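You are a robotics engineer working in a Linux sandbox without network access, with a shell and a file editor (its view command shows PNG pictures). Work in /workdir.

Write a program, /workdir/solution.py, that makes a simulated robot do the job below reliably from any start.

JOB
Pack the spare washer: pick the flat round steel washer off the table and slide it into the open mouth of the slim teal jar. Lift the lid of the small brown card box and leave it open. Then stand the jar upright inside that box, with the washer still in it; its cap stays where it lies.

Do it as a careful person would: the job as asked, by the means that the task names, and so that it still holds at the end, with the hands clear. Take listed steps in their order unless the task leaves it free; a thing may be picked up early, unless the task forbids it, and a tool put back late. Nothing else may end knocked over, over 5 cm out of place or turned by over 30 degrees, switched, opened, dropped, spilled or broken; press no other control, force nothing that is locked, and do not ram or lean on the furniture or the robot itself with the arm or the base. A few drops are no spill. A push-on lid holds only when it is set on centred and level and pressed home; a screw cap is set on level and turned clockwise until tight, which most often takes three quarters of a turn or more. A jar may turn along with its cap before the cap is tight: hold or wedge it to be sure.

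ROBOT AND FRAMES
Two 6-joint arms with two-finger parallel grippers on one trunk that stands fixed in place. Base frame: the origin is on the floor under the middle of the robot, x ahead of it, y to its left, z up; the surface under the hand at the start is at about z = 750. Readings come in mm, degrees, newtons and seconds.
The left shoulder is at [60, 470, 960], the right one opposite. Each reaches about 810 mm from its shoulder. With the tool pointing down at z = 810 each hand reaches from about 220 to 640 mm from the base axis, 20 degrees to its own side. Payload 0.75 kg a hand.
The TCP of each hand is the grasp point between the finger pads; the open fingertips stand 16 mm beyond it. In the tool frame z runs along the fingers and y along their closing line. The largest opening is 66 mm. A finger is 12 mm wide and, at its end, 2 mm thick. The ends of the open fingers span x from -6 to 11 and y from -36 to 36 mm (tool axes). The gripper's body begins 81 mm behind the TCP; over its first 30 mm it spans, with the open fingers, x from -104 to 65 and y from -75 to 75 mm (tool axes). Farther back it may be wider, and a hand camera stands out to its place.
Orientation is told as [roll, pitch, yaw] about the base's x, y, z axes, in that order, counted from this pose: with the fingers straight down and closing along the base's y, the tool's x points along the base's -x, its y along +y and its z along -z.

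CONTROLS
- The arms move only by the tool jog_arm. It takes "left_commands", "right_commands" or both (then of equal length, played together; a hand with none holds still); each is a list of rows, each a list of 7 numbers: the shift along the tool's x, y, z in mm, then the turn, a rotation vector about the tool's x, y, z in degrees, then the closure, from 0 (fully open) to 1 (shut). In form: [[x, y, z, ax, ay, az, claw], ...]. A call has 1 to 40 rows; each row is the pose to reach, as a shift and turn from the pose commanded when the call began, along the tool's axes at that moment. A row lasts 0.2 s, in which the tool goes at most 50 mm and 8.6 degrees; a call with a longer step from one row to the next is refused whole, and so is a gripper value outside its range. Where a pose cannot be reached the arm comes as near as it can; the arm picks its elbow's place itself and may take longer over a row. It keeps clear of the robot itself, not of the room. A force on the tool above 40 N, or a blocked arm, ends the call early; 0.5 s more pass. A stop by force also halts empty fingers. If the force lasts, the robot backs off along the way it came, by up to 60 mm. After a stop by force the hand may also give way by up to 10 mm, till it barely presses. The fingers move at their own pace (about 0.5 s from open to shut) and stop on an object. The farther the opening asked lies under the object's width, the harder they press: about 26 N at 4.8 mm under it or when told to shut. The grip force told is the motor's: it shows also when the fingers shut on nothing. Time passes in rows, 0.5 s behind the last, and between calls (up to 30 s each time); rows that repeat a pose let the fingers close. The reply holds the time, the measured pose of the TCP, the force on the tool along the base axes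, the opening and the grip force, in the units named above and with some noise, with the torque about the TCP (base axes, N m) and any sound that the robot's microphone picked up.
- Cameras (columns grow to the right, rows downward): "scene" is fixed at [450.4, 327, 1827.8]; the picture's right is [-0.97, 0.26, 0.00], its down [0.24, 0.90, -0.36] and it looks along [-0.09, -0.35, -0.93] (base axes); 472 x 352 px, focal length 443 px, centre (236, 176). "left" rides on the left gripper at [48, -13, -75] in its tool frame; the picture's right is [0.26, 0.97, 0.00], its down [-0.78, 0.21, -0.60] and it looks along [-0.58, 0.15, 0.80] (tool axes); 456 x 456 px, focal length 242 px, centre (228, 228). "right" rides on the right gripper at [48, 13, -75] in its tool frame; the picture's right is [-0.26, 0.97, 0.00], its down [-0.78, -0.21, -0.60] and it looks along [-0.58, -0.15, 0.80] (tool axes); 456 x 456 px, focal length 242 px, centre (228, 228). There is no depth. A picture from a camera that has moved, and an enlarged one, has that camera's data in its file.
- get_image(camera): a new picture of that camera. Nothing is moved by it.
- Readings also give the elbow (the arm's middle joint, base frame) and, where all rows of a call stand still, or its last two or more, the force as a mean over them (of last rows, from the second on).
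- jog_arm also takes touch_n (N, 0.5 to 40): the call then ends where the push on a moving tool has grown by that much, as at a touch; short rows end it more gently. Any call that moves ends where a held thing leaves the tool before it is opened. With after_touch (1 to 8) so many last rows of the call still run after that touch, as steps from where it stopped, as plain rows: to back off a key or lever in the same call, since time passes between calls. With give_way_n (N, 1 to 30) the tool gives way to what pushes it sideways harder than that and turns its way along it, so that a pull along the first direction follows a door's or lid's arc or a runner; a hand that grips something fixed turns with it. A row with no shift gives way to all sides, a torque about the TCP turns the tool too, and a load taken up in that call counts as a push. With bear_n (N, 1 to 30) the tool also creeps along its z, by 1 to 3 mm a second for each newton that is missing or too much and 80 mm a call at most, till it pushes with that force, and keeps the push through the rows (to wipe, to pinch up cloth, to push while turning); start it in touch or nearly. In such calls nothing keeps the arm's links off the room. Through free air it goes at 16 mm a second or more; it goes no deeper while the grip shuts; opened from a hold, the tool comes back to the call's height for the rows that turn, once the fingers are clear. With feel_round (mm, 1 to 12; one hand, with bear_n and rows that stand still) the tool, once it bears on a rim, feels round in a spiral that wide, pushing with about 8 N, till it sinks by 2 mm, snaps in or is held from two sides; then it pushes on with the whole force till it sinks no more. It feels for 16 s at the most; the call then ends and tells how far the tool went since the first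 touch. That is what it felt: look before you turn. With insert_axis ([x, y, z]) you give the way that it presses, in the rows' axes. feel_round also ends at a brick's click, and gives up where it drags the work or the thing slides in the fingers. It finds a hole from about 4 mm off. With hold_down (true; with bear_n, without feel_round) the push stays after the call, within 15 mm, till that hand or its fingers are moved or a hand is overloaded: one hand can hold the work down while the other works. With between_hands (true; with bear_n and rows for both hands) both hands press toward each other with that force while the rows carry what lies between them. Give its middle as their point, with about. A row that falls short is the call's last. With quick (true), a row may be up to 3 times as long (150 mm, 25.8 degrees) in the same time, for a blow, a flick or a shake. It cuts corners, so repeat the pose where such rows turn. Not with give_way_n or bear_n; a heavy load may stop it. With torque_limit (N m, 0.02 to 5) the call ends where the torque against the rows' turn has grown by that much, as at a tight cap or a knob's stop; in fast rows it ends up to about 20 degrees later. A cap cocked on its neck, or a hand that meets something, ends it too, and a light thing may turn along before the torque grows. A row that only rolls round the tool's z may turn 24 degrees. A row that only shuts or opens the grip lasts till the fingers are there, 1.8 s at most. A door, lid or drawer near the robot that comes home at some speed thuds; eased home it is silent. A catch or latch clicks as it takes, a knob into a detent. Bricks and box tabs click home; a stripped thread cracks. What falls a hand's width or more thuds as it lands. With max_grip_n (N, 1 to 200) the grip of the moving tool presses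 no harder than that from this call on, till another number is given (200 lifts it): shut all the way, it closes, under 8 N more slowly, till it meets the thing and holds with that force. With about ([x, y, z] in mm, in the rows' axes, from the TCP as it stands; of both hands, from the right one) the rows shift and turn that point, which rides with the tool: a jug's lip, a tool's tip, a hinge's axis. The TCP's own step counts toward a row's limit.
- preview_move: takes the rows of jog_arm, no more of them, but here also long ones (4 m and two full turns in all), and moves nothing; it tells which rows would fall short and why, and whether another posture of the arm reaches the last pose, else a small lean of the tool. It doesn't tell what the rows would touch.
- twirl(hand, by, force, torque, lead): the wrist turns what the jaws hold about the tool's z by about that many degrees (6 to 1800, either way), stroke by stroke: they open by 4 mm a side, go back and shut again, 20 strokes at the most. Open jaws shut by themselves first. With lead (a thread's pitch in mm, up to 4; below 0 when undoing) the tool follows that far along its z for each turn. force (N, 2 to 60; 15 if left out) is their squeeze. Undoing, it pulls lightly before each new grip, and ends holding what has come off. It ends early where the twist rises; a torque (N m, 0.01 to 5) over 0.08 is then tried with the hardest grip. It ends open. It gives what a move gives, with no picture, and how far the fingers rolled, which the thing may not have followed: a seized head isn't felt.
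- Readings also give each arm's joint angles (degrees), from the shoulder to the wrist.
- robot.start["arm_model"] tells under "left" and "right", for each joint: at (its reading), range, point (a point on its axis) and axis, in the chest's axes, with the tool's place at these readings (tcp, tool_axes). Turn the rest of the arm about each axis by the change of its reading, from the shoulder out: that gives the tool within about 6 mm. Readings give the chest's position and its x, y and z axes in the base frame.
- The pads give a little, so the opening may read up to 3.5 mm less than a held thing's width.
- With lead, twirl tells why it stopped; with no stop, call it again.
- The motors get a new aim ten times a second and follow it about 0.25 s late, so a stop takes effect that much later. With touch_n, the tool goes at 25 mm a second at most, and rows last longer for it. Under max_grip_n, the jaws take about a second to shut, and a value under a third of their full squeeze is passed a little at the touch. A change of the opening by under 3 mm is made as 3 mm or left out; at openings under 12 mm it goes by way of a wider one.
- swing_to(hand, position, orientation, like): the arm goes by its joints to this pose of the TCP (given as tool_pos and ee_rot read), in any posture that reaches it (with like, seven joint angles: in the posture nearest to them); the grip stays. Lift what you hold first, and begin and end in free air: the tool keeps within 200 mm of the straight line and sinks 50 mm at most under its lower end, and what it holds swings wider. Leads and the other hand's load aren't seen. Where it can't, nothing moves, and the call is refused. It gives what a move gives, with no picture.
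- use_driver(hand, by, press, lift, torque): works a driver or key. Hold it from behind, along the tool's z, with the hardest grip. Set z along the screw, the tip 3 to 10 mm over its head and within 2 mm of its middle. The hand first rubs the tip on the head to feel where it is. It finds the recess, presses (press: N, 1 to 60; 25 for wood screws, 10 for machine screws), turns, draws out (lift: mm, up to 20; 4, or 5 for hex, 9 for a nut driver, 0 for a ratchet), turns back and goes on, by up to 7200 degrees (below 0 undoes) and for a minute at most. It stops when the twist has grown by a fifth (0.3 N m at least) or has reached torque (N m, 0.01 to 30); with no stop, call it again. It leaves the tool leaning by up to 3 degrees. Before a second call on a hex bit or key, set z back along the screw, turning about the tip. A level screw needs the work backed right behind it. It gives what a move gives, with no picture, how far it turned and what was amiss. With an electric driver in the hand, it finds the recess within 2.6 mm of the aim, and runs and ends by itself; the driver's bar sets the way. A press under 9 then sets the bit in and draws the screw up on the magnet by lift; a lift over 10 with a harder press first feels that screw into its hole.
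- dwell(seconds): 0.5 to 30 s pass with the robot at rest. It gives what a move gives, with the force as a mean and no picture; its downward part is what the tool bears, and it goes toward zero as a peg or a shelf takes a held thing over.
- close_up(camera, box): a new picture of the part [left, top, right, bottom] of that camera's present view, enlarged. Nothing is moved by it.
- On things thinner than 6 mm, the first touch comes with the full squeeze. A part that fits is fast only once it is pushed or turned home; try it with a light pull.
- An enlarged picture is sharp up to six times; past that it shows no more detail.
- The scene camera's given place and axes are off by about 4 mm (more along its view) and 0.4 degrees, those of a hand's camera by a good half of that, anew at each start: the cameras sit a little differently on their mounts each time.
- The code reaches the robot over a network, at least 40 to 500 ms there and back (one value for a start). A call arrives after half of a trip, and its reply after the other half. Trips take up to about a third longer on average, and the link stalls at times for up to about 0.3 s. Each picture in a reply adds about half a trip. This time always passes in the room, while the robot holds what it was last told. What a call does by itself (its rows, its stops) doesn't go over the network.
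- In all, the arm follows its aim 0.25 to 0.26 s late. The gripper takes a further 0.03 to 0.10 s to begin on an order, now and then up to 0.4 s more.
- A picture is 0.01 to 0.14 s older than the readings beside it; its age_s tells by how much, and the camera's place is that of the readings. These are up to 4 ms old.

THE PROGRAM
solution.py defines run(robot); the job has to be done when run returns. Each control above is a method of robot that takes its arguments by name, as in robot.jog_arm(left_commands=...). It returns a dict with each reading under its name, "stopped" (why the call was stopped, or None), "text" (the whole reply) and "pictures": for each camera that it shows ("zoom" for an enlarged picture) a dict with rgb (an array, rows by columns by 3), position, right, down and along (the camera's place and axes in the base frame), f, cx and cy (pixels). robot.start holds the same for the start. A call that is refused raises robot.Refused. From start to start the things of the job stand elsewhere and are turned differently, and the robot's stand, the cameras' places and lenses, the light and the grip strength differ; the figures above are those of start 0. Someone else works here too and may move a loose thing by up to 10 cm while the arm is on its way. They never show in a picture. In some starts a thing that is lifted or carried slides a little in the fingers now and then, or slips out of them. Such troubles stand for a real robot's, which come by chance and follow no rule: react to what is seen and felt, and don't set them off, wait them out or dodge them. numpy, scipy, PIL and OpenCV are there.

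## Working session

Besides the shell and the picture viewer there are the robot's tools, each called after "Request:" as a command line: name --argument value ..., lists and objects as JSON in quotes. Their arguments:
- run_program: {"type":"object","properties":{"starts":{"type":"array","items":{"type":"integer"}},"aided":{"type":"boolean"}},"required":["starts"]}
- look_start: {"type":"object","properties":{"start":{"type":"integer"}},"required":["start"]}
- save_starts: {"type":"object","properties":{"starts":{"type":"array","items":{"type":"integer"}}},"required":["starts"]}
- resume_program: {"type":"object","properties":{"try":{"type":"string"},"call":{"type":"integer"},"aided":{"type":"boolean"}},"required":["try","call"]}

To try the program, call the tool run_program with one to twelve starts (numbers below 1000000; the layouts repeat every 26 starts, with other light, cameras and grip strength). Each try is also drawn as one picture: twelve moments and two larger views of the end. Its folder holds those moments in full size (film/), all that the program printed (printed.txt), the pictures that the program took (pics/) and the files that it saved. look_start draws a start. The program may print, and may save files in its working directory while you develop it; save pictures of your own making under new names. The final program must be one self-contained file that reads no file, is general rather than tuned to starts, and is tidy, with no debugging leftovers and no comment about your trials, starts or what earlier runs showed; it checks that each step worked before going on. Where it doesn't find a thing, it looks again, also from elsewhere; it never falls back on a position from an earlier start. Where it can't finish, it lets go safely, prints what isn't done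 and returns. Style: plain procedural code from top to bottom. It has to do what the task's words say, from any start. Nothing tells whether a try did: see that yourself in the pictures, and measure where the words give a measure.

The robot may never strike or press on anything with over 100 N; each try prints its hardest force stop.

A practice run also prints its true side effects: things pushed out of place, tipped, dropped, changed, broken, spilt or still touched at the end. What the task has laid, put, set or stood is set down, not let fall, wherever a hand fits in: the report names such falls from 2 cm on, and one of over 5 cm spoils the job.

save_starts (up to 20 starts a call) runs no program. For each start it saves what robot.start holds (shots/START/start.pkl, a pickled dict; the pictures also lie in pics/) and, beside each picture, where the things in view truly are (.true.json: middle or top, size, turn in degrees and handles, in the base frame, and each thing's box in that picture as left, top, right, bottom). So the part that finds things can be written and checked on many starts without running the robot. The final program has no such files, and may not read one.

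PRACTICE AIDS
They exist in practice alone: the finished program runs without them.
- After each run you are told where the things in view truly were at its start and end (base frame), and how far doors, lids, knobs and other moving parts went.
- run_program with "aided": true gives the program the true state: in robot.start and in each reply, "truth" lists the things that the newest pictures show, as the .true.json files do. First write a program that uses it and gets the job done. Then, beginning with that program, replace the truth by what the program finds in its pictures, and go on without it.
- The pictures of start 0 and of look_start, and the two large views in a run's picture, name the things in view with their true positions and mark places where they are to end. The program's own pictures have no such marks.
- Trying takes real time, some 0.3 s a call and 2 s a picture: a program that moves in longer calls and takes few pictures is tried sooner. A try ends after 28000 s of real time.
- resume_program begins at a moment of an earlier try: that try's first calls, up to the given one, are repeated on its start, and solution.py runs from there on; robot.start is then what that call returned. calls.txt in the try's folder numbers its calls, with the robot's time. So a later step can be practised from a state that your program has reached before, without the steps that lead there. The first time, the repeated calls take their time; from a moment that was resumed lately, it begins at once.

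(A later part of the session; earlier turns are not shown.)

```bash
cd /workdir; cat src/c_arm.py src/d_look.py
```

```text
# ---------------------------------------------------------------- the arm's geometry

def shoulder_of(hand):
    return np.array([60.0, -470.0 * SIDE[hand], 960.0])


def arm_points(hand, joints):
    """The elbow, the wrist and the tool's pose at these joint angles."""
    waist, shoulder, elbow, forearm, wrist, roll = joints
    upper = rot_z(SIDE[hand] * waist) @ rot_y(shoulder)
    lower = upper @ rot_y(elbow)
    tool = lower @ rot_z(SIDE[hand] * forearm) @ rot_y(wrist) @ rot_z(SIDE[hand] * roll)
    at_elbow = shoulder_of(hand) + upper @ [ELBOW_OFFSET, 0, UPPER_ARM]
    at_wrist = at_elbow + FOREARM * lower[:, 2]
    return at_elbow, at_wrist, (at_wrist + WRIST_TO_TCP * tool[:, 2], tool)


def tool_at(hand, joints):
    return arm_points(hand, joints)[2]


def joints_for(hand, pose):
    """The joint angles for a tool pose, with the wrist bent downward; None if it is too far."""
    to_wrist = pose[0] - WRIST_TO_TCP * pose[1][:, 2] - shoulder_of(hand)
    upper, crank = np.hypot(UPPER_ARM, ELBOW_OFFSET), np.arctan2(ELBOW_OFFSET, UPPER_ARM)
    cosine = (to_wrist @ to_wrist - upper ** 2 - FOREARM ** 2) / (2 * upper * FOREARM)
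    if abs(cosine) > 1:
        return None
    bend = np.arccos(cosine)
    rise = np.arctan2(np.hypot(*to_wrist[:2]), to_wrist[2])
    shoulder = np.degrees(rise - np.arctan2(FOREARM * np.sin(bend), upper + FOREARM * cosine) - crank)
    elbow, waist = np.degrees(bend + crank), heading(to_wrist)
    rest = (rot_z(waist) @ rot_y(shoulder + elbow)).T @ pose[1]
    forearm, roll = heading(rest[:, 2]), heading([-rest[2, 0], rest[2, 1]])
    return np.array([SIDE[hand] * waist, shoulder, elbow, SIDE[hand] * forearm, tilt_of(rest), SIDE[hand] * roll])


def room_in(postures):
    """How well postures keep clear of the joints' ends, a stretched elbow and a straight wrist: 0 barely, 1.5 amply."""
    if any(joints is None for joints in postures):
        return -1.0
    joints = np.array(postures)
    _, _, elbow, forearm, wrist, _ = joints.T
    ends = np.minimum(joints - JOINT_LOW, JOINT_HIGH - joints).min(1)
    return np.min([ends / 8, (elbow - 17) / 28, (wrist - 4) / 10, (125 - abs(forearm)) / 20])


def cheapest(options, *rooms):
    """The best of options that come as (cost, ...), where want of room by any of the measures in rooms costs too."""
    best, least = None, np.inf
    for cost, *option in sorted(options, key=lambda option: option[0]):
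        if cost >= least:
            break
        room = 1.5
        for measure in rooms:
            room = min(room, measure(*option))
            if room < 0.3 or cost + 100 * (1.5 - room) ** 2 >= least:
                break
        else:
            best, least = option, cost + 100 * (1.5 - room) ** 2
            kept = room  # DEV
    best and print("chosen", [o for o in best if np.ndim(o) == 0], round(kept, 2))  # DEV
    return best


def strain(joints):
    """How far a posture is from an easy one."""
    return np.linalg.norm((joints - [0.0, 0.0, 90.0, 0.0, 60.0, 0.0]) * [0.2, 0.0, 0.5, 1.0, 0.5, 0.7])


def motor_lead(hand, joints, directions):
    """How far each motor's aim has to lead the joint for it to come to rest there."""
    _, wrist, (tcp, _) = arm_points(hand, joints)
    lever = np.linalg.norm((0.75 * wrist + 0.25 * tcp - shoulder_of(hand))[:2])
    rising = np.array([0.17, -0.15, 0.0, 0.12, 0.23, 0.2])
    falling = np.array([-0.17, -0.1 - 0.0053 * lever, -0.62, -0.08, -0.28, -0.2])
    return (rising + falling) / 2 + directions * (rising - falling) / 2


def hand_down(yaw, pitch=0.0):
    """Fingers down and closing level, then swung by pitch toward the heading yaw."""
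    return rot_z(yaw) @ rot_y(-pitch) @ TOOL_DOWN


def arm_balls(hand, pose, opening=FULL_OPENING, joints=None):
    """Balls (x, y, z, radius) that cover the hand and the forearm."""
    half = opening / 2
    balls = [[-68, 0, -104, 42], [42, 0, -88, 26], [0, 0, -110, 48], [0, 0, -155, 48], [0, 0, -200, 45]]
    for side in (-1, 1):
        balls += [[3, side * (half + 3), 10, 7], [2, side * (half + 7), -6, 11], [0, side * (half + 12), -26, 18],
                  [0, side * (half + 18), -58, 27], [-15, side * 52, -98, 28], [15, side * 52, -98, 28]]
    balls = np.array(balls, float)
    balls[:, :3] = placed(pose, balls[:, :3])
    if joints is not None:
        elbow, wrist, _ = arm_points(hand, joints)
        balls = np.vstack([balls, [[*(wrist + share * (elbow - wrist)), 42] for share in (0.2, 0.4, 0.6, 0.8, 1.0)]])
    return balls


def gap_to_jar(balls, jar):
    local = seen_from(jar, balls[:, :3])
    radial = np.hypot(local[:, 0], local[:, 1]) - JAR_R
    axial = abs(local[:, 2] - JAR_H / 2) - JAR_H / 2
    outside = np.hypot(np.maximum(radial, 0), np.maximum(axial, 0))
    return (outside + np.minimum(np.maximum(radial, axial), 0) - balls[:, 3]).min()


def gap_to_box(balls, box):
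    hinge = placed(box, [-BOX_X, 0, BOX_H]), box[1] @ rot_y(-box[2])
    gaps = []
    for pose, middle, half in ((box, [0, 0, BOX_H / 2], [BOX_X, BOX_Y, BOX_H / 2]),
                               (hinge, [LID_LENGTH / 2, 0, 0], [LID_LENGTH / 2, BOX_Y, CARD])):
        beyond = np.maximum(abs(seen_from(pose, balls[:, :3]) - middle) - half, 0)
        gaps.append((np.linalg.norm(beyond, axis=1) - balls[:, 3]).min())
    return min(gaps)


def gap_to_balls(balls, others):
    apart = np.linalg.norm(balls[:, None, :3] - others[None, :, :3], axis=-1)
    return (apart - balls[:, None, 3] - others[None, :, 3]).min()


# ---------------------------------------------------------------- moving an arm
# The state is one dict: the robot, its last readings, what is known of the things, and for
# each hand its motors' aim, its camera's mount and the error of its readings.

def other(hand):
    return "left" if hand == "right" else "right"


def read_pose(state, hand):
    readings = state["readings"]
    rotation = Rotation.from_euler("xyz", readings[hand + "_ee_rot"], degrees=True).as_matrix() @ TOOL_DOWN
    return np.array(readings[hand + "_tool_pos"], float), rotation


def read_joints(state, hand):
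    told = np.delete(np.array(state["readings"][hand + "_joint angles"], float), 2)
    finer = joints_for(hand, read_pose(state, hand))
    return finer if finer is not None and abs(finer - told).max() < 0.4 else told


def opening_of(state, hand):
    return state["readings"][hand + "_opening"]


def hand_pose(state, hand):
    """Where the tool really is, as far as the last look tells."""
    position, rotation = read_pose(state, hand)
    return position + state[hand]["shift"], state[hand]["twist"] @ rotation


def joints_to_reach(state, hand, pose):
    return joints_for(hand, (pose[0] - state[hand]["shift"], state[hand]["twist"].T @ pose[1]))


def postures_for(state, hand, poses):
    return [joints_to_reach(state, hand, pose) for pose in poses]


def pose_at_joints(state, hand, joints):
    position, rotation = tool_at(hand, joints)
    return position + state[hand]["shift"], state[hand]["twist"] @ rotation


def run_rows(state, hand, aims):
    """Sends motor aims as the rows of one call."""
    arm = state[hand]
    origin = tool_at(hand, arm["aim"])
    rows = []
    for aim in aims:
        position, rotation = tool_at(hand, aim)
        row = [*seen_from(origin, position), *turn_vector(origin[1].T @ rotation), arm["claw"]]
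        rows.append([float(value) for value in row])
    state["readings"] = state["robot"].jog_arm(**{hand + "_commands": rows})
    arm["aim"] = aims[-1]
    return state["readings"]["stopped"]


def play(state, hand, postures, gently):
    """Goes through these postures, one a row, leading each motor by its friction.

    The shoulder overshoots if its lead changes sides at once, so gently takes some rows for that.
    """
    arm = state[hand]
    last, aims = read_joints(state, hand), [arm["aim"]]
    for joints in postures:
        old_lead = motor_lead(hand, last, arm["directions"])
        arm["directions"] = np.clip(arm["directions"] + (joints - last) / 0.06, -1, 1)
        lead = motor_lead(hand, joints, arm["directions"])
        if gently and abs(lead - old_lead)[1] > 0.4:
            aims += [last + lead + (old_lead - lead) * 0.6 ** k for k in range(1, 7)]
        a, b = tool_at(hand, aims[-1]), tool_at(hand, joints + lead)
        count = 1 + int(max(np.linalg.norm(b[0] - a[0]) / 46, np.linalg.norm(turn_vector(a[1].T @ b[1])) / 8.2))
        aims += list(np.linspace(aims[-1], joints + lead, count + 1)[1:])
        last = joints
    stopped = None
    for first in range(1, len(aims), 40):
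        stopped = stopped or run_rows(state, hand, aims[first:first + 40])
    joints = read_joints(state, hand)
    if stopped:
        arm["aim"], arm["directions"] = joints + 0.6 * motor_lead(hand, joints, 0), np.zeros(6)
    else:
        likely_aim = joints + motor_lead(hand, joints, arm["directions"])
        arm["aim"] = arm["aim"] + 0.7 * (abs(arm["directions"]) == 1) * (likely_aim - arm["aim"])
    return stopped


def follow(state, hand, postures, gently=True):
    """Plays postures; returns why the arm stopped, if it did.

    A stretched arm reads its own friction as a force, so there it takes the way up again after such a stop.
    """
    for _ in range(6):
        stopped = play(state, hand, postures, gently)
        joints = read_joints(state, hand)
        if not stopped or "force" not in stopped or joints[2] > 70:
            break
        postures = postures[np.argmin(np.linalg.norm(postures - joints, axis=1)):]
    return stopped


def poses_between(start, end, speed):
    swing = turn_vector(end[1] @ start[1].T)
    count = 1 + int(max(np.linalg.norm(end[0] - start[0]), 5 * np.linalg.norm(swing)) / (0.2 * speed))
    return [(start[0] + share * (end[0] - start[0]), turn(share * swing) @ start[1])
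            for share in np.arange(1, count + 1) / count]


def glide(state, hand, poses, speed=60.0):
    """Moves the tool in straight lines through these poses, at a speed in mm a second."""
    path = [hand_pose(state, hand)]
    for pose in poses:
        path += poses_between(path[-1], pose, speed)
    postures = postures_for(state, hand, path[1:])
    if room_in(postures) < 0:
        raise Trouble("the %s hand cannot reach there" % hand)
    return follow(state, hand, postures)


def nudge(state, hand, point, shift):
    """Shifts a point that rides with the tool by a few mm, sparing the joints with the most friction."""
    joints = read_joints(state, hand)
    ease = np.array([1.0, 0.0, 0.5, 1.0, 1.0, 0.3])
    slopes = np.array([placed(tool_at(hand, joints + step), point) - placed(tool_at(hand, joints), point)
                       for step in np.diag(ease) / 100]) * 100 * MISS_WEIGHTS
    step = ease * (slopes @ np.linalg.solve(slopes.T @ slopes + 0.3 * np.eye(3), shift * MISS_WEIGHTS))
    return follow(state, hand, [joints + share * step for share in (0.3, 0.7, 1.0)])


def miss_of(state, hand, pose, point=(0, 0, TIP_Z)):
    """By how much a point that rides with the tool misses its place in a pose; height counts less."""
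    return np.linalg.norm((placed(pose, point) - placed(hand_pose(state, hand), point)) * MISS_WEIGHTS)


def settle(state, hand, pose, tolerance=2.0, speed=60.0, point=(0, 0, TIP_Z)):
    """Goes to a pose and corrects what the soft joints leave over, at a point that rides with the tool."""
    for _ in range(5):
        now = hand_pose(state, hand)
        shift = placed(pose, point) - placed(now, point)
        if np.linalg.norm(shift) > 6 or np.linalg.norm(turn_vector(pose[1] @ now[1].T)) > 1.8:
            stopped = glide(state, hand, [pose], speed)
        elif miss_of(state, hand, pose, point) > tolerance:
            stopped = nudge(state, hand, point, shift)
        else:
            return
        print("      settle", hand, shift, "->", placed(pose, point) - placed(hand_pose(state, hand), point), turn_vector(pose[1] @ hand_pose(state, hand)[1].T))  # DEV
        if stopped:
            raise Trouble("the %s hand has met something" % hand)


def set_fingers(state, hand, opening):
    """Opens or shuts the fingers with the arm at rest; returns the opening that results."""
    state[hand]["claw"] = float(np.clip(1 - opening / FULL_OPENING, 0, 1))
    run_rows(state, hand, [state[hand]["aim"]] * 5)
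    return opening_of(state, hand)


def shut_on(state, hand, width, thing):
    """Shuts the fingers and checks that they hold something of this width."""
    opening = set_fingers(state, hand, 0)
    print("shut on", thing, opening)  # DEV
    if abs(opening - width) > 6:
        set_fingers(state, hand, width + 18)
        raise Trouble("the fingers did not catch the %s" % thing)


def clearance(state, hand, joints, table=True):
    """The least gap between an arm in this posture and the table, the things and the other arm."""
    balls = arm_balls(hand, pose_at_joints(state, hand, joints), opening_of(state, hand), joints)
    rest = arm_balls(other(hand), hand_pose(state, other(hand)), joints=read_joints(state, other(hand)))
    rest = np.vstack([rest, *state[other(hand)]["reserved"]])
    ground = np.where(balls[:, 1] + balls[:, 3] > WORK_AREA[1][1], TABLE + CLUTTER_H, TABLE if table else 0.0)
    gaps = [(balls[:, 2] - balls[:, 3] - ground).min(), gap_to_balls(balls, rest) - 20]
    if state["jar"] is not None:
        gaps.append(gap_to_jar(balls, state["jar"]))
    if state["box"] is not None:
        gaps.append(gap_to_box(balls, state["box"]))
    return min(gaps)


def postures_between(hand, start, end, speed):
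    poses = [tool_at(hand, start + share * (end - start)) for share in np.linspace(0, 1, 7)]
    longest = max(max(np.linalg.norm(b[0] - a[0]), 5 * np.linalg.norm(turn_vector(a[1].T @ b[1])))
                  for a, b in zip(poses, poses[1:]))
    count = 1 + int(6 * longest / (0.2 * speed))
    return [start + (end - start) * (k + 1) / count for k in range(count)]


def raised(hand, joints, height):
    """The posture with the shoulder drawn back till the fingers are at this height."""
    joints = joints.copy()
    while tool_at(hand, joints)[0][2] < height and joints[1] > -60:
        joints[1] -= 2.0
    return joints


def way_to(state, hand, goal, speed=180.0):
    """Postures that lead to a goal, over or round the things if the direct way is not clear; None if none is."""
    start = read_joints(state, hand)
    wanted = min(45.0, clearance(state, hand, start) - 3, clearance(state, hand, goal) - 3)
    best, best_gap = None, min(wanted, 8.0) - 1e-3
    for via, height in product(([], [PARKED]), (0, 900, 1030, 1100, 1200)):
        stops = [start, raised(hand, start, height), *via, raised(hand, goal, height), goal]
        path = [joints for a, b in zip(stops, stops[1:]) if (a != b).any() for joints in postures_between(hand, a, b, speed)]
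        gap = min([clearance(state, hand, joints) for joints in path], default=wanted)
        if gap > best_gap:
            best, best_gap = path, gap
        if gap >= wanted:
            break
    return best


def travel(state, hand, goal, speed=180.0):
    """Goes to a posture by the joints."""
    path = way_to(state, hand, goal, speed)
    if path is None:
        raise Trouble("the %s arm has no clear way" % hand)
    if path and follow(state, hand, path, gently=False):
        raise Trouble("the %s arm was stopped on its way" % hand)


def park(state, hand):
    """Takes an arm out of the scene camera's way: up and to its side, or with a load to where that came from."""
    goal = state[hand]["loaded_at"] if holds(state, hand) else PARKED
    if abs(read_joints(state, hand) - goal).max() > 15:
        travel(state, hand, goal)


def new_state(robot):
    state = {"robot": robot, "readings": robot.start, "washer": None, "jar": None, "box": None, "held": None,
             "attempt": 0}
    for hand in SIDE:
        pose, camera = read_pose(state, hand), make_view(robot.start["pictures"][hand])
        joints = read_joints(state, hand)
        state[hand] = {"aim": joints + motor_lead(hand, joints, 0), "directions": np.zeros(6), "claw": 0.0,
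                       "shift": np.zeros(3), "twist": np.eye(3), "calibrated": False, "reserved": [],
                       "camera": dict(camera, eye=seen_from(pose, camera["eye"]), axes=camera["axes"] @ pose[1])}
    state["scene"] = {"camera": make_view(robot.start["pictures"]["scene"])}
    return state


def holds(state, hand):
    """Whether the fingers are told to shut and stand apart on something."""
    return state[hand]["claw"] == 1.0 and opening_of(state, hand) > 12


# ---------------------------------------------------------------- looking

OUTLINES = {"washer": washer_outline, "jar": jar_outline, "box": box_outline}
LEAST_SHARE = {"washer": 0.6, "jar": 0.5, "box": 0.6}
FINDERS = {"washer": washer_places, "jar": jar_places, "box": box_places}


def corners_of(thing, pose):
    """Points of the base frame whose hull covers a thing."""
    if thing == "box":
        return placed(pose, np.concatenate(box_parts(pose[2])))
    radius, height = (JAR_R, JAR_H) if thing == "jar" else (WASHER_R, WASHER_H)
    return placed(pose, np.concatenate([circle(radius, z, np.arange(0, 360, 20.0))[0] for z in (0.0, height)]))


def camera_now(state, name):
    """The whole view of a camera as it stands now, without a new picture."""
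    camera = state[name]["camera"]
    if name == "scene":
        return camera
    pose = hand_pose(state, name)
    return dict(camera, eye=placed(pose, camera["eye"]), axes=camera["axes"] @ pose[1].T)


def finger_corners(opening):
    corners = np.vstack([FINGER_OUTLINE, FINGER_ROOT]) - [0, (FULL_OPENING - opening) / 2, 0]
    return [corners * [1, side, 1] for side in (-1, 1)]


def take_view(state, name, around=None, margin=0.0):
    """A new view from a camera, enlarged round some points if they are given."""
    camera = camera_now(state, name)
    size = np.array(camera["hidden"].shape[::-1], float)
    share = 1.0
    if around is not None:
        pixels = np.clip(project(camera, around), 0, size)
        pad = margin * camera["f"] / np.linalg.norm(np.mean(around, 0) - camera["eye"])
        share = max(((np.ptp(pixels, axis=0) + 2 * pad) / size).max(), 1 / 6)
    if share > 0.9:
        picture = state["robot"].get_image(camera=name)["pictures"][name]
    else:
        middle = np.clip((pixels.min(0) + pixels.max(0)) / 2, share * size / 2, size - share * size / 2)
        frame = [int(round(value)) for value in (*(middle - share * size / 2), *(middle + share * size / 2))]
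        picture = state["robot"].close_up(camera=name, box=frame)["pictures"]["zoom"]
    view = make_view(picture, camera["eye"], camera["axes"])
    if name != "scene":
        pose = hand_pose(state, name)
        for finger in finger_corners(opening_of(state, name)):
            hide(view, placed(pose, finger), int(1 + view["f"] / (100 if state[name]["calibrated"] else 20)))
        if holds(state, name):
            hide(view, placed(pose, circle(WASHER_R + 2, TIP_Z, np.arange(0, 360, 30.0))[0] + [TIP_X, 0, 0]))
    return view


def calibrate_camera(state, hand):
    """Finds a hand camera's true mount from the outline of the open fingers."""
    arm = state[hand]
    if arm["calibrated"] or opening_of(state, hand) < FULL_OPENING - 1:
        return
    camera = arm["camera"]
    view = make_view(state["robot"].get_image(camera=hand)["pictures"][hand], camera["eye"], camera["axes"])
    fingers, share = align([view], finger_outline, (np.zeros(3), np.eye(3)), camera["eye"],
                           [3, 3, 3, 0.25, 0.25, 0.25], search=7, reach=3)
    if share > 0.85:
        arm["camera"] = dict(camera, eye=seen_from(fingers, camera["eye"]), axes=camera["axes"] @ fingers[1])
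        arm["calibrated"] = True


def carried_over(pose, old, new):
    """A pose after the move that takes the pose old to the pose new."""
    return placed(new, seen_from(old, pose[0])), new[1] @ old[1].T @ pose[1], *pose[2:]


def correct_hand(state, hand, thing, seen):
    """Takes the difference between where a thing seems to be and where it is as the hand's error.

    What is too much for that is put down to the thing: it has been moved.
    """
    position, rotation = read_pose(state, hand)
    known, arm = state[thing], state[hand]
    true = carried_over(hand_pose(state, hand), seen, known)
    yaw = turn_vector(true[1] @ rotation.T)[2]
    moved = known[0], rot_z(np.clip(yaw, -7, 7) - yaw) @ known[1]
    shift = (carried_over(true, known, moved)[0] - position) * [1, 1, 0]
    moved = moved[0] - shift * max(0.0, 1 - 22 / max(np.linalg.norm(shift), 1)), moved[1], *seen[2:]
    true = carried_over(true, known, moved)
    arm["shift"], arm["twist"], state[thing] = true[0] - position, true[1] @ rotation.T, moved
    print("        error", hand, thing, arm["shift"], turn_vector(arm["twist"]), "tool", rotation.T @ turn_vector(arm["twist"]), "d", round(np.linalg.norm(position - known[0])), read_joints(state, hand).round())  # DEV


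def fix_on(state, hand, thing, first=False):
    """Corrects the hand's pose from a close view of a thing; returns that view."""
    calibrate_camera(state, hand)
    known, tcp = state[thing], hand_pose(state, hand)[0]
    doubt = (22 + 0.1 * np.linalg.norm(known[0] - tcp)) if first else 10.0
    view = take_view(state, hand, corners_of(thing, known), doubt)
    tilt = 3.0 if first else 1.5
    spread = [doubt / 2] * 3 + [tilt, tilt, tilt * (thing == "box"), 2.0 * (thing == "box" and known[2] > 0)]
    seen, share = align([view], OUTLINES[thing], known, tcp, spread, search=doubt, reach=3 if thing == "washer" else 8)
    note(view, thing, known, seen, share, "fix " + hand)  # DEV
    if share < LEAST_SHARE[thing]:
        raise Trouble("the %s is not where it was seen" % thing)
    correct_hand(state, hand, thing, seen)
    return view


def settle_on(state, hand, thing, pose, tolerance=2.0, speed=60.0):
    """Goes to a pose beside a thing and corrects it till a look confirms it."""
    start = state[thing]
    for _ in range(3):
        settle(state, hand, carried_over(pose, start, state[thing]), 0.7 * tolerance, speed)
        fix_on(state, hand, thing)
        miss = miss_of(state, hand, carried_over(pose, start, state[thing]))
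        if miss < tolerance:
            break
    if miss > tolerance + 2.5:
        raise Trouble("the %s hand does not get to its place at the %s" % (hand, thing))


def posture_to_look(state, hand, eyes, target, sights=(2.0,), shown=None):
    """The easiest clear posture with the hand's camera at one of the eyes, which come as (cost, place).

    The target is seen ahead of the fingers (sight 2), between their tips (0) or further back.
    The points in shown have to be in the picture and clear of the fingers.
    The more attempts have failed, the less the costs count, so that the next look is from elsewhere.
    """
    camera, options = dict(state[hand]["camera"], hidden=state[hand]["camera"]["hidden"].copy()), []
    for finger in finger_corners(FULL_OPENING):
        hide(camera, finger, 6)
    dice = np.random.default_rng(state["attempt"])
    eyes = [(cost + 8 * state["attempt"] * dice.random(), eye) for cost, eye in eyes]
    for sight in sights:
        line = frame_along(camera["axes"][2] + [0, 0, sight])
        for cost, eye in eyes:
            for spin in range(0, 360, 20):
                rotation = frame_along(target - eye) @ rot_z(spin) @ line.T
                pose = eye - rotation @ camera["eye"], rotation
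                if shown is not None and not in_sight(camera, project(camera, seen_from(pose, shown))).all():
                    continue
                joints = joints_to_reach(state, hand, pose)
                if room_in([joints]) > 1:
                    options.append((cost + strain(joints) / 4, joints))
    ranked = (joints for _, joints in sorted(options, key=lambda option: option[0]))
    clear = (joints for joints in ranked if clearance(state, hand, joints) > 30)
    return next((joints for joints in islice(clear, 30) if way_to(state, hand, joints) is not None), None)


def go_to_look(state, hands, eyes, target, **options):
    """Takes the first of these hands that can get the view to its place; returns that hand."""
    for hand in hands:
        joints = posture_to_look(state, hand, eyes, target, **options)
        if joints is not None:
            travel(state, hand, joints)
            return hand
        park(state, hand)
    raise Trouble("no camera can get a view")


def eye_at(target, azimuth, elevation, distance):
    return target + rot_z(azimuth) @ rot_y(-elevation) @ [distance, 0, 0]


# ---------------------------------------------------------------- searching

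def likely_poses(state, thing, place):
    """Poses in which a thing may stand at a place, each with how unlikely it is after what was last seen."""
    if thing != "box":
        return [(on_table(place), 0.0)]
    if state["box"] is None:
        return [((*on_table(place, yaw), 0.0), 0.0) for yaw in range(0, 360, 20)]
    yaw, lid = heading(state["box"][1][:, 0]), state["box"][2]
    return [((*on_table(place, yaw + turned), angle), abs(turned) / 600 + 0.1 * (angle != lid))
            for turned in sorted(range(-160, 181, 20), key=abs) for angle in dict.fromkeys((lid, 0.0, 60.0, 120.0))]


def search_view(state, name, thing, least=0.6):
    """Looks for a thing anywhere in a camera's view and checks each likely place close up."""
    tilt, is_box = 0.4 if name == "scene" else 3.0, thing == "box"
    best, best_score = None, least
    for place in FINDERS[thing](take_view(state, name)):
        guesses = likely_poses(state, thing, place)
        view = take_view(state, name, corners_of(thing, guesses[0][0]), 50 if is_box else 15)
        for guess, doubt in guesses:
            if 1 - doubt <= best_score:
                continue
            pose, share = align([view], OUTLINES[thing], guess, guess[0], [20, 20, 3 * tilt, tilt, tilt, 12, 8 * any(guess[2:])],
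                                search=30 if is_box else 10, reach=3 if thing == "washer" else 8)
            if share - doubt > best_score:
                best, best_score = (*on_table(pose[0], heading(pose[1][:, 0])), *guess[2:]), share - doubt
                kept = view, thing, guess, pose, share, "search " + name  # DEV
        if best_score > 0.75:
            break
    best and note(*kept)  # DEV
    return best


def free_hands(state):
    return [hand for hand in SIDE if not holds(state, hand)]


def find_from_above(state, thing):
    """Looks for a thing with the scene camera, if need be with the arms out of its way."""
    found = search_view(state, "scene", thing, 0.75)
    if found is None:
        for hand in SIDE:
            park(state, hand)
        found = search_view(state, "scene", thing)
    if found is not None:
        state[thing] = found
    return found is not None


def find_with_hands(state, thing):
    """Looks over the table with the hands' cameras."""
    for x, y in ((330, -220), (560, -220), (400, 20), (620, 20), (360, 260), (600, 260)):
        target = np.array([x, y, TABLE])
        eyes = [(90 - elevation, eye_at(target, azimuth, elevation, 400))
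                for elevation in (80, 65, 50) for azimuth in range(120, 241, 30)]
        try:
            hand = go_to_look(state, free_hands(state), eyes, target)
        except Trouble:
            continue
        found = search_view(state, hand, thing)
        park(state, hand)
        if found is not None:
            state[thing] = found
            return
    raise Trouble("the %s is nowhere to be seen" % thing)


def find(state, thing):
    if not find_from_above(state, thing):
        find_with_hands(state, thing)
```

```bash
cd /workdir; cat src/e_washer.py src/f_lid.py
```

```text
# ---------------------------------------------------------------- the washer

def tips_at(point, rotation, tip_x=TIP_X):
    """The tool's pose with the middle between the fingertips at a point."""
    return point - rotation @ [tip_x, 0, TIP_Z], rotation


def plan_reach(state, hands, thing, heights, pitches):
    """The hand and its rotation that reach these heights over a thing's foot most steeply and keep clear."""
    point, others = state[thing][0], dict(state, **{thing: None})
    options = [(100 * hands.index(hand) + abs(swing) + 3 * pitch + abs(spin) / 3, hand,
                swing, pitch, spin,  # DEV
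                hand_down(heading(point - shoulder_of(hand)) + swing + spin, pitch))
               for hand in hands for swing in range(-60, 61, 20) for pitch in pitches
               for spin in ((0,) if pitch else range(-120, 121, 30))]

    def postures(hand, rotation):
        return postures_for(state, hand, [tips_at(point + height * UP, rotation) for height in heights])

    plan = cheapest(options, lambda hand, *way: room_in(postures(hand, way[-1])),
                    lambda hand, *way: min(clearance(others, hand, joints, False) for joints in postures(hand, way[-1])) / 25)
    if plan is None:
        raise Trouble("no hand can reach the %s" % thing)
    return plan[0], plan[-1]


def pick_up_washer(state):
    """Pinches the washer by its rim, with the fingertips on the table."""
    hand, rotation = plan_reach(state, ["right", "left"], "washer", (110, 50, -4), range(0, 51, 5))
    low_corner = TIP_X + min(3.5, -20 * rotation[2, 0])

    def over(height):
        return tips_at(state["washer"][0] + height * UP, rotation, low_corner)

    travel(state, hand, joints_to_reach(state, hand, over(110)))
    fix_on(state, hand, "washer", first=True)
    settle(state, hand, over(50), 3.0)
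    fix_on(state, hand, "washer")
    set_fingers(state, hand, 42)
    for _ in range(3):
        settle_on(state, hand, "washer", over(10), 2.0)
        glide(state, hand, [over(-4)], 20)
        fix_on(state, hand, "washer")
        miss = placed(hand_pose(state, hand), [low_corner, 0, TIP_Z]) - state["washer"][0]
        print("washer miss", miss @ rot_z(heading(rotation[:, 1]) - 90))  # DEV
        if abs(miss @ np.cross(UP, rotation[:, 1])) < 2.0 and abs(miss @ rotation[:, 1]) < 6 and miss[2] < 2.0:
            break
    shut_on(state, hand, 2 * WASHER_R, "washer")
    state[hand]["loaded_at"] = joints_to_reach(state, hand, over(30))
    glide(state, hand, [over(30)], 30)
    if not holds(state, hand):
        raise Trouble("the washer slipped out of the fingers")


def lay_washer_back(state, hand):
    travel(state, hand, state[hand]["loaded_at"], 120)
    position, rotation = hand_pose(state, hand)
    glide(state, hand, [(position - 30 * UP, rotation)], 20)
    set_fingers(state, hand, 42)


def slide_washer_in(state, hand):
    """Lowers the washer into the jar's mouth and lets it go there."""
    _, rotation = plan_reach(state, [hand], "jar", JAR_H + np.array([60, 25, -5]), range(20, 86, 5))

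    def over(height):
        return tips_at(state["jar"][0] + (JAR_H + height) * UP, rotation)

    travel(state, hand, joints_to_reach(state, hand, over(60)), 120)
    fix_on(state, hand, "jar", first=True)
    settle_on(state, hand, "jar", over(25), 2.5)
    glide(state, hand, [over(np.interp(tilt_of(-rotation), [35, 85], [-4, 10]))], 30)
    if not holds(state, hand):
        raise Trouble("the washer slipped out of the fingers")
    set_fingers(state, hand, 32)
    glide(state, hand, [over(60)])
    set_fingers(state, hand, FULL_OPENING)


def washer_in_jar(state):
    """Looks down into the jar."""
    mouth = state["jar"][0] + JAR_H * UP
    hand = go_to_look(state, ["right", "left"], [(0, mouth + 145 * UP)], mouth, sights=(2.0, 0.0, -0.5))
    fix_on(state, hand, "jar", first=True)
    position, rotation = hand_pose(state, hand)
    aside = (state["jar"][0] - camera_now(state, hand)["eye"]) * [1, 1, 0]
    settle(state, hand, (position + aside, rotation))
    fix_on(state, hand, "jar")
    view = take_view(state, hand, placed(state["jar"], circle(JAR_R, 0.0, np.arange(0, 360, 45.0))[0]), 5)
    note(view, "jar", state["jar"], state["jar"], 0, "inside")  # DEV
    return washer_on_floor(view, state["jar"])


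def put_washer_in_jar(state):
    find(state, "jar")
    if state["box"] is None:
        find(state, "box")
    if len(free_hands(state)) == 2:
        if not find_from_above(state, "washer"):
            if washer_in_jar(state):
                return
            find_with_hands(state, "washer")
        pick_up_washer(state)
    slide_washer_in(state, next(hand for hand in SIDE if holds(state, hand)))
    if not washer_in_jar(state):
        raise Trouble("the washer is not seen in the jar")


# ---------------------------------------------------------------- the lid

LID_AJAR, LID_ENOUGH, LID_GOAL = 15.0, 110.0, 124.0


def view_box(state, hands):
    """Takes a camera to where it sees a long wall of the box from aslant; returns its hand."""
    box = state["box"]
    middle = box[0] + BOX_H * UP
    eyes = [(abs(abs(aside) - 25) / 3 + abs(distance - 300) / 20, eye_at(middle, heading(box[1][:, 0]) + wall + aside, 40, distance))
            for wall in (0, 180) for aside in range(-60, 61, 12) for distance in (240, 300, 380)]
    clear = [(cost, eye) for cost, eye in eyes
             if gap_to_jar(np.column_stack([np.linspace(eye, middle, 12), np.linspace(10, 60, 12)]), state["jar"]) > 0]
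    return go_to_look(state, hands, clear, middle, shown=np.vstack([corners_of("box", (*box[:2], angle)) for angle in (0, 110)]))


def turned_round(box):
    """The shut box the other way round under the same lid."""
    return placed(box, [LID_LENGTH - 2 * BOX_X, 0, 0]), rot_z(180) @ box[1], 0.0


def shows_label(view, box):
    """Whether the long wall of the shut box that faces a view bears the white label, as its front does."""
    facing = np.sign(seen_from(box, view["eye"])[0])
    wall = [[[facing * BOX_X, y, z] for y in range(-20, 21, 4)] for z in range(10, 27, 4)]
    lid = [[[x, y, BOX_H] for y in range(-40, 41, 10)] for x in range(-20, 21, 10)]
    wall, lid = (np.median(sample(view["maps"], project(view, placed(box, part))) @ WARM) for part in (wall, lid))
    print("label", wall, lid)  # DEV
    return wall < lid - 0.2


def inspect_box(state, hands):
    """Measures the lid's angle in a hand's view, and settles which way the box faces if it is shut."""
    hand = view_box(state, hands)
    box, tcp = state["box"], hand_pose(state, hand)[0]
    view = take_view(state, hand, np.vstack([corners_of("box", (*box[:2], angle)) for angle in (0, 70, LID_OPEN)]), 45)

    def fit(guess):
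        return align([view], box_outline, guess, tcp, [20, 20, 20, 3, 3, 5, 10 * (guess[2] > 0)], search=45, reach=9)

    seen, share = max((fit((*box[:2], angle)) for angle in range(0, int(LID_OPEN), 15)), key=lambda fitted: fitted[1])
    note(view, "box", box, seen, share, "inspect")  # DEV
    if seen[2] < 5:
        seen = *seen[:2], 0.0
        if shows_label(view, seen) != (seen_from(seen, view["eye"])[0] > 0):
            state["box"] = turned_round(box)
            seen, share = fit(state["box"])
            note(view, "box", state["box"], seen, share, "turned")  # DEV
    if share < LEAST_SHARE["box"]:
        raise Trouble("the box is not where it was seen")
    correct_hand(state, hand, "box", seen)


def hook_rotation(azimuth, lean, tilt, side):
    """The hand leaning back toward an azimuth and tilted aside, with the finger on this side as the lower one."""
    y, _, z = (rot_z(azimuth) @ rot_y(lean) @ rot_x(tilt) * [side, 1, -1]).T
    return np.stack([np.cross(y, z), y, z], 1)


def hook_path(box, hand, azimuth, lean, more_lean, tilt, side):
    """Poses in which one open finger hooks under the lid's overhang and swings the lid up.

    The point of the finger that meets the lid follows the lid's arc, so the box is not dragged.
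    The azimuth counts from the box's front; from aside the finger takes the lid's corner and only sets it ajar.
    The poses are: two to look from, the entry, those along the arc, and one clear of the lid.
    """
    rotation, across = hook_rotation(azimuth, lean, tilt, side), np.sign(azimuth) * (BOX_Y - 12)
    face = np.array([[TIP_X + x + widening * back, side * (FULL_OPENING / 2 + 0.085 * back), TIP_Z - back]
                     for back in np.arange(40.0 if azimuth else 14.0) for x, widening in ((-5.1, -0.34), (5.2, 0.2))])
    tip = face[np.argmin(face @ rotation[2])]
    face = (face - tip) @ rotation.T + [0, across, 0]
    face = face[abs(face[:, 1]) < BOX_Y + 1]
    inset = BOX_X + 1.5 - face[:, 0].min()
    under = face[face[:, 0] + inset < LID_LENGTH - BOX_X]
    contact = under[np.argmax(under[:, 2])]
    to_tip, radius = [0, across, 0] - contact, BOX_X + inset + contact[0] if azimuth else LID_LENGTH
    tip_meets_lid = 85 - lean
    arc = [(lid_point(radius, contact[1], 0, angle) + rot_y(-max(0, angle - tip_meets_lid)) @ to_tip,
            hook_rotation(azimuth, lean + more_lean * (angle / LID_OPEN) ** 2, tilt, side))
           for angle in np.linspace(max(box[2] - 10, -4.0), *((34.0, 5) if azimuth else (LID_GOAL, 14)))]
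    inward, back = unit(seen_from(box, shoulder_of(hand)) * [1, 1, 0]), unit(rotation[:, 2] * [0, -1, -1])
    before = [(arc[0][0] + [12, 0, 0] + offset, arc[0][1])
              for offset in (115 * back + 20 * rotation[:, 0] + 30 * inward, 35 * back, 0)]
    after = [(arc[-1][0] + offset, arc[-1][1]) for offset in ([20, 0, 0], [20, 0, 0] - 35 * arc[-1][1][:, 2])]
    return [(placed(box, point - rotation @ tip), box[1] @ rotation) for point, rotation in before + arc + after]


def plan_hook(state):
    """The hand and the way to hook the lid that come most from its front and keep clear."""
    box, ways = state["box"], []
    least_lean = 24 if box[2] < LID_AJAR else max(0, 36 - int(box[2]))
    for lean, more_lean, side in product(range(least_lean, 61, 6), (0, 24), (-1, 1)):
        ways += [(abs(tilt) / 2 + 1.5 * abs(lean - 42) + more_lean / 2, 0, lean, more_lean, tilt, side)
                 for tilt in range(-50, 51, 10)]
        ways += [(100 + abs(azimuth) / 2 + abs(lean - 54), azimuth, lean, 0, 0, side)
                 for azimuth in (-105, -90, -75, -60, 60, 75, 90, 105) if box[2] < LID_AJAR and lean >= 30 and not more_lean]
    options = [(cost + 30 * (hand == "right") + 8 * state["attempt"] * np.sin(k * state["attempt"]), hand, *way)
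               for hand in SIDE for k, (cost, *way) in enumerate(ways) if np.linalg.norm(box[0] - shoulder_of(hand)) < 880]

    def postures(hand, *way):
        return postures_for(state, hand, hook_path(box, hand, *way))

    def room_to_move(*option):
        path = postures(*option)
        room = room_in(path)
        return min(room, (200 - abs(path[2][5])) / 70) if room > 0 and abs(np.diff(path, axis=0)).max() < 60 else -1

    plan = cheapest(options, room_to_move,
                    lambda hand, *way: min(clearance(dict(state, box=None), hand, joints) for joints in postures(hand, *way)) / 15)
    if plan is None:
        raise Trouble("no hand can reach under the lid")
    return plan


def swing_lid_up(state):
    hand, *way = plan_hook(state)
    travel(state, hand, joints_to_reach(state, hand, hook_path(state["box"], hand, *way)[0]))
    fix_on(state, hand, "box", first=True)
    settle(state, hand, hook_path(state["box"], hand, *way)[1], 3.0)
    fix_on(state, hand, "box")
    settle_on(state, hand, "box", hook_path(state["box"], hand, *way)[2], 2.0, 40)
    path = hook_path(state["box"], hand, *way)
    settle(state, hand, path[3], 1.8, 20)
    glide(state, hand, path[4:], 35)
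    state["box"] = *state["box"][:2], 34.0 if way[0] else LID_GOAL
    return hand


def open_lid(state):
    """Swings the lid up, in several goes if need be.  After failed attempts a lid just past upright will do."""
    hands = ["left", "right"]
    find(state, "jar")
    for swings_left in (2, 1, 0):
        find(state, "box")
        inspect_box(state, hands)
        print("lid", state["box"][2], true_box())  # DEV
        if state["box"][2] >= LID_ENOUGH - 3 * state["attempt"]:
            return
        if swings_left:
            hand = swing_lid_up(state)
            hands = [hand, other(hand)]
            back_off(state)
    raise Trouble("the lid stands at only %.0f degrees" % state["box"][2])
```

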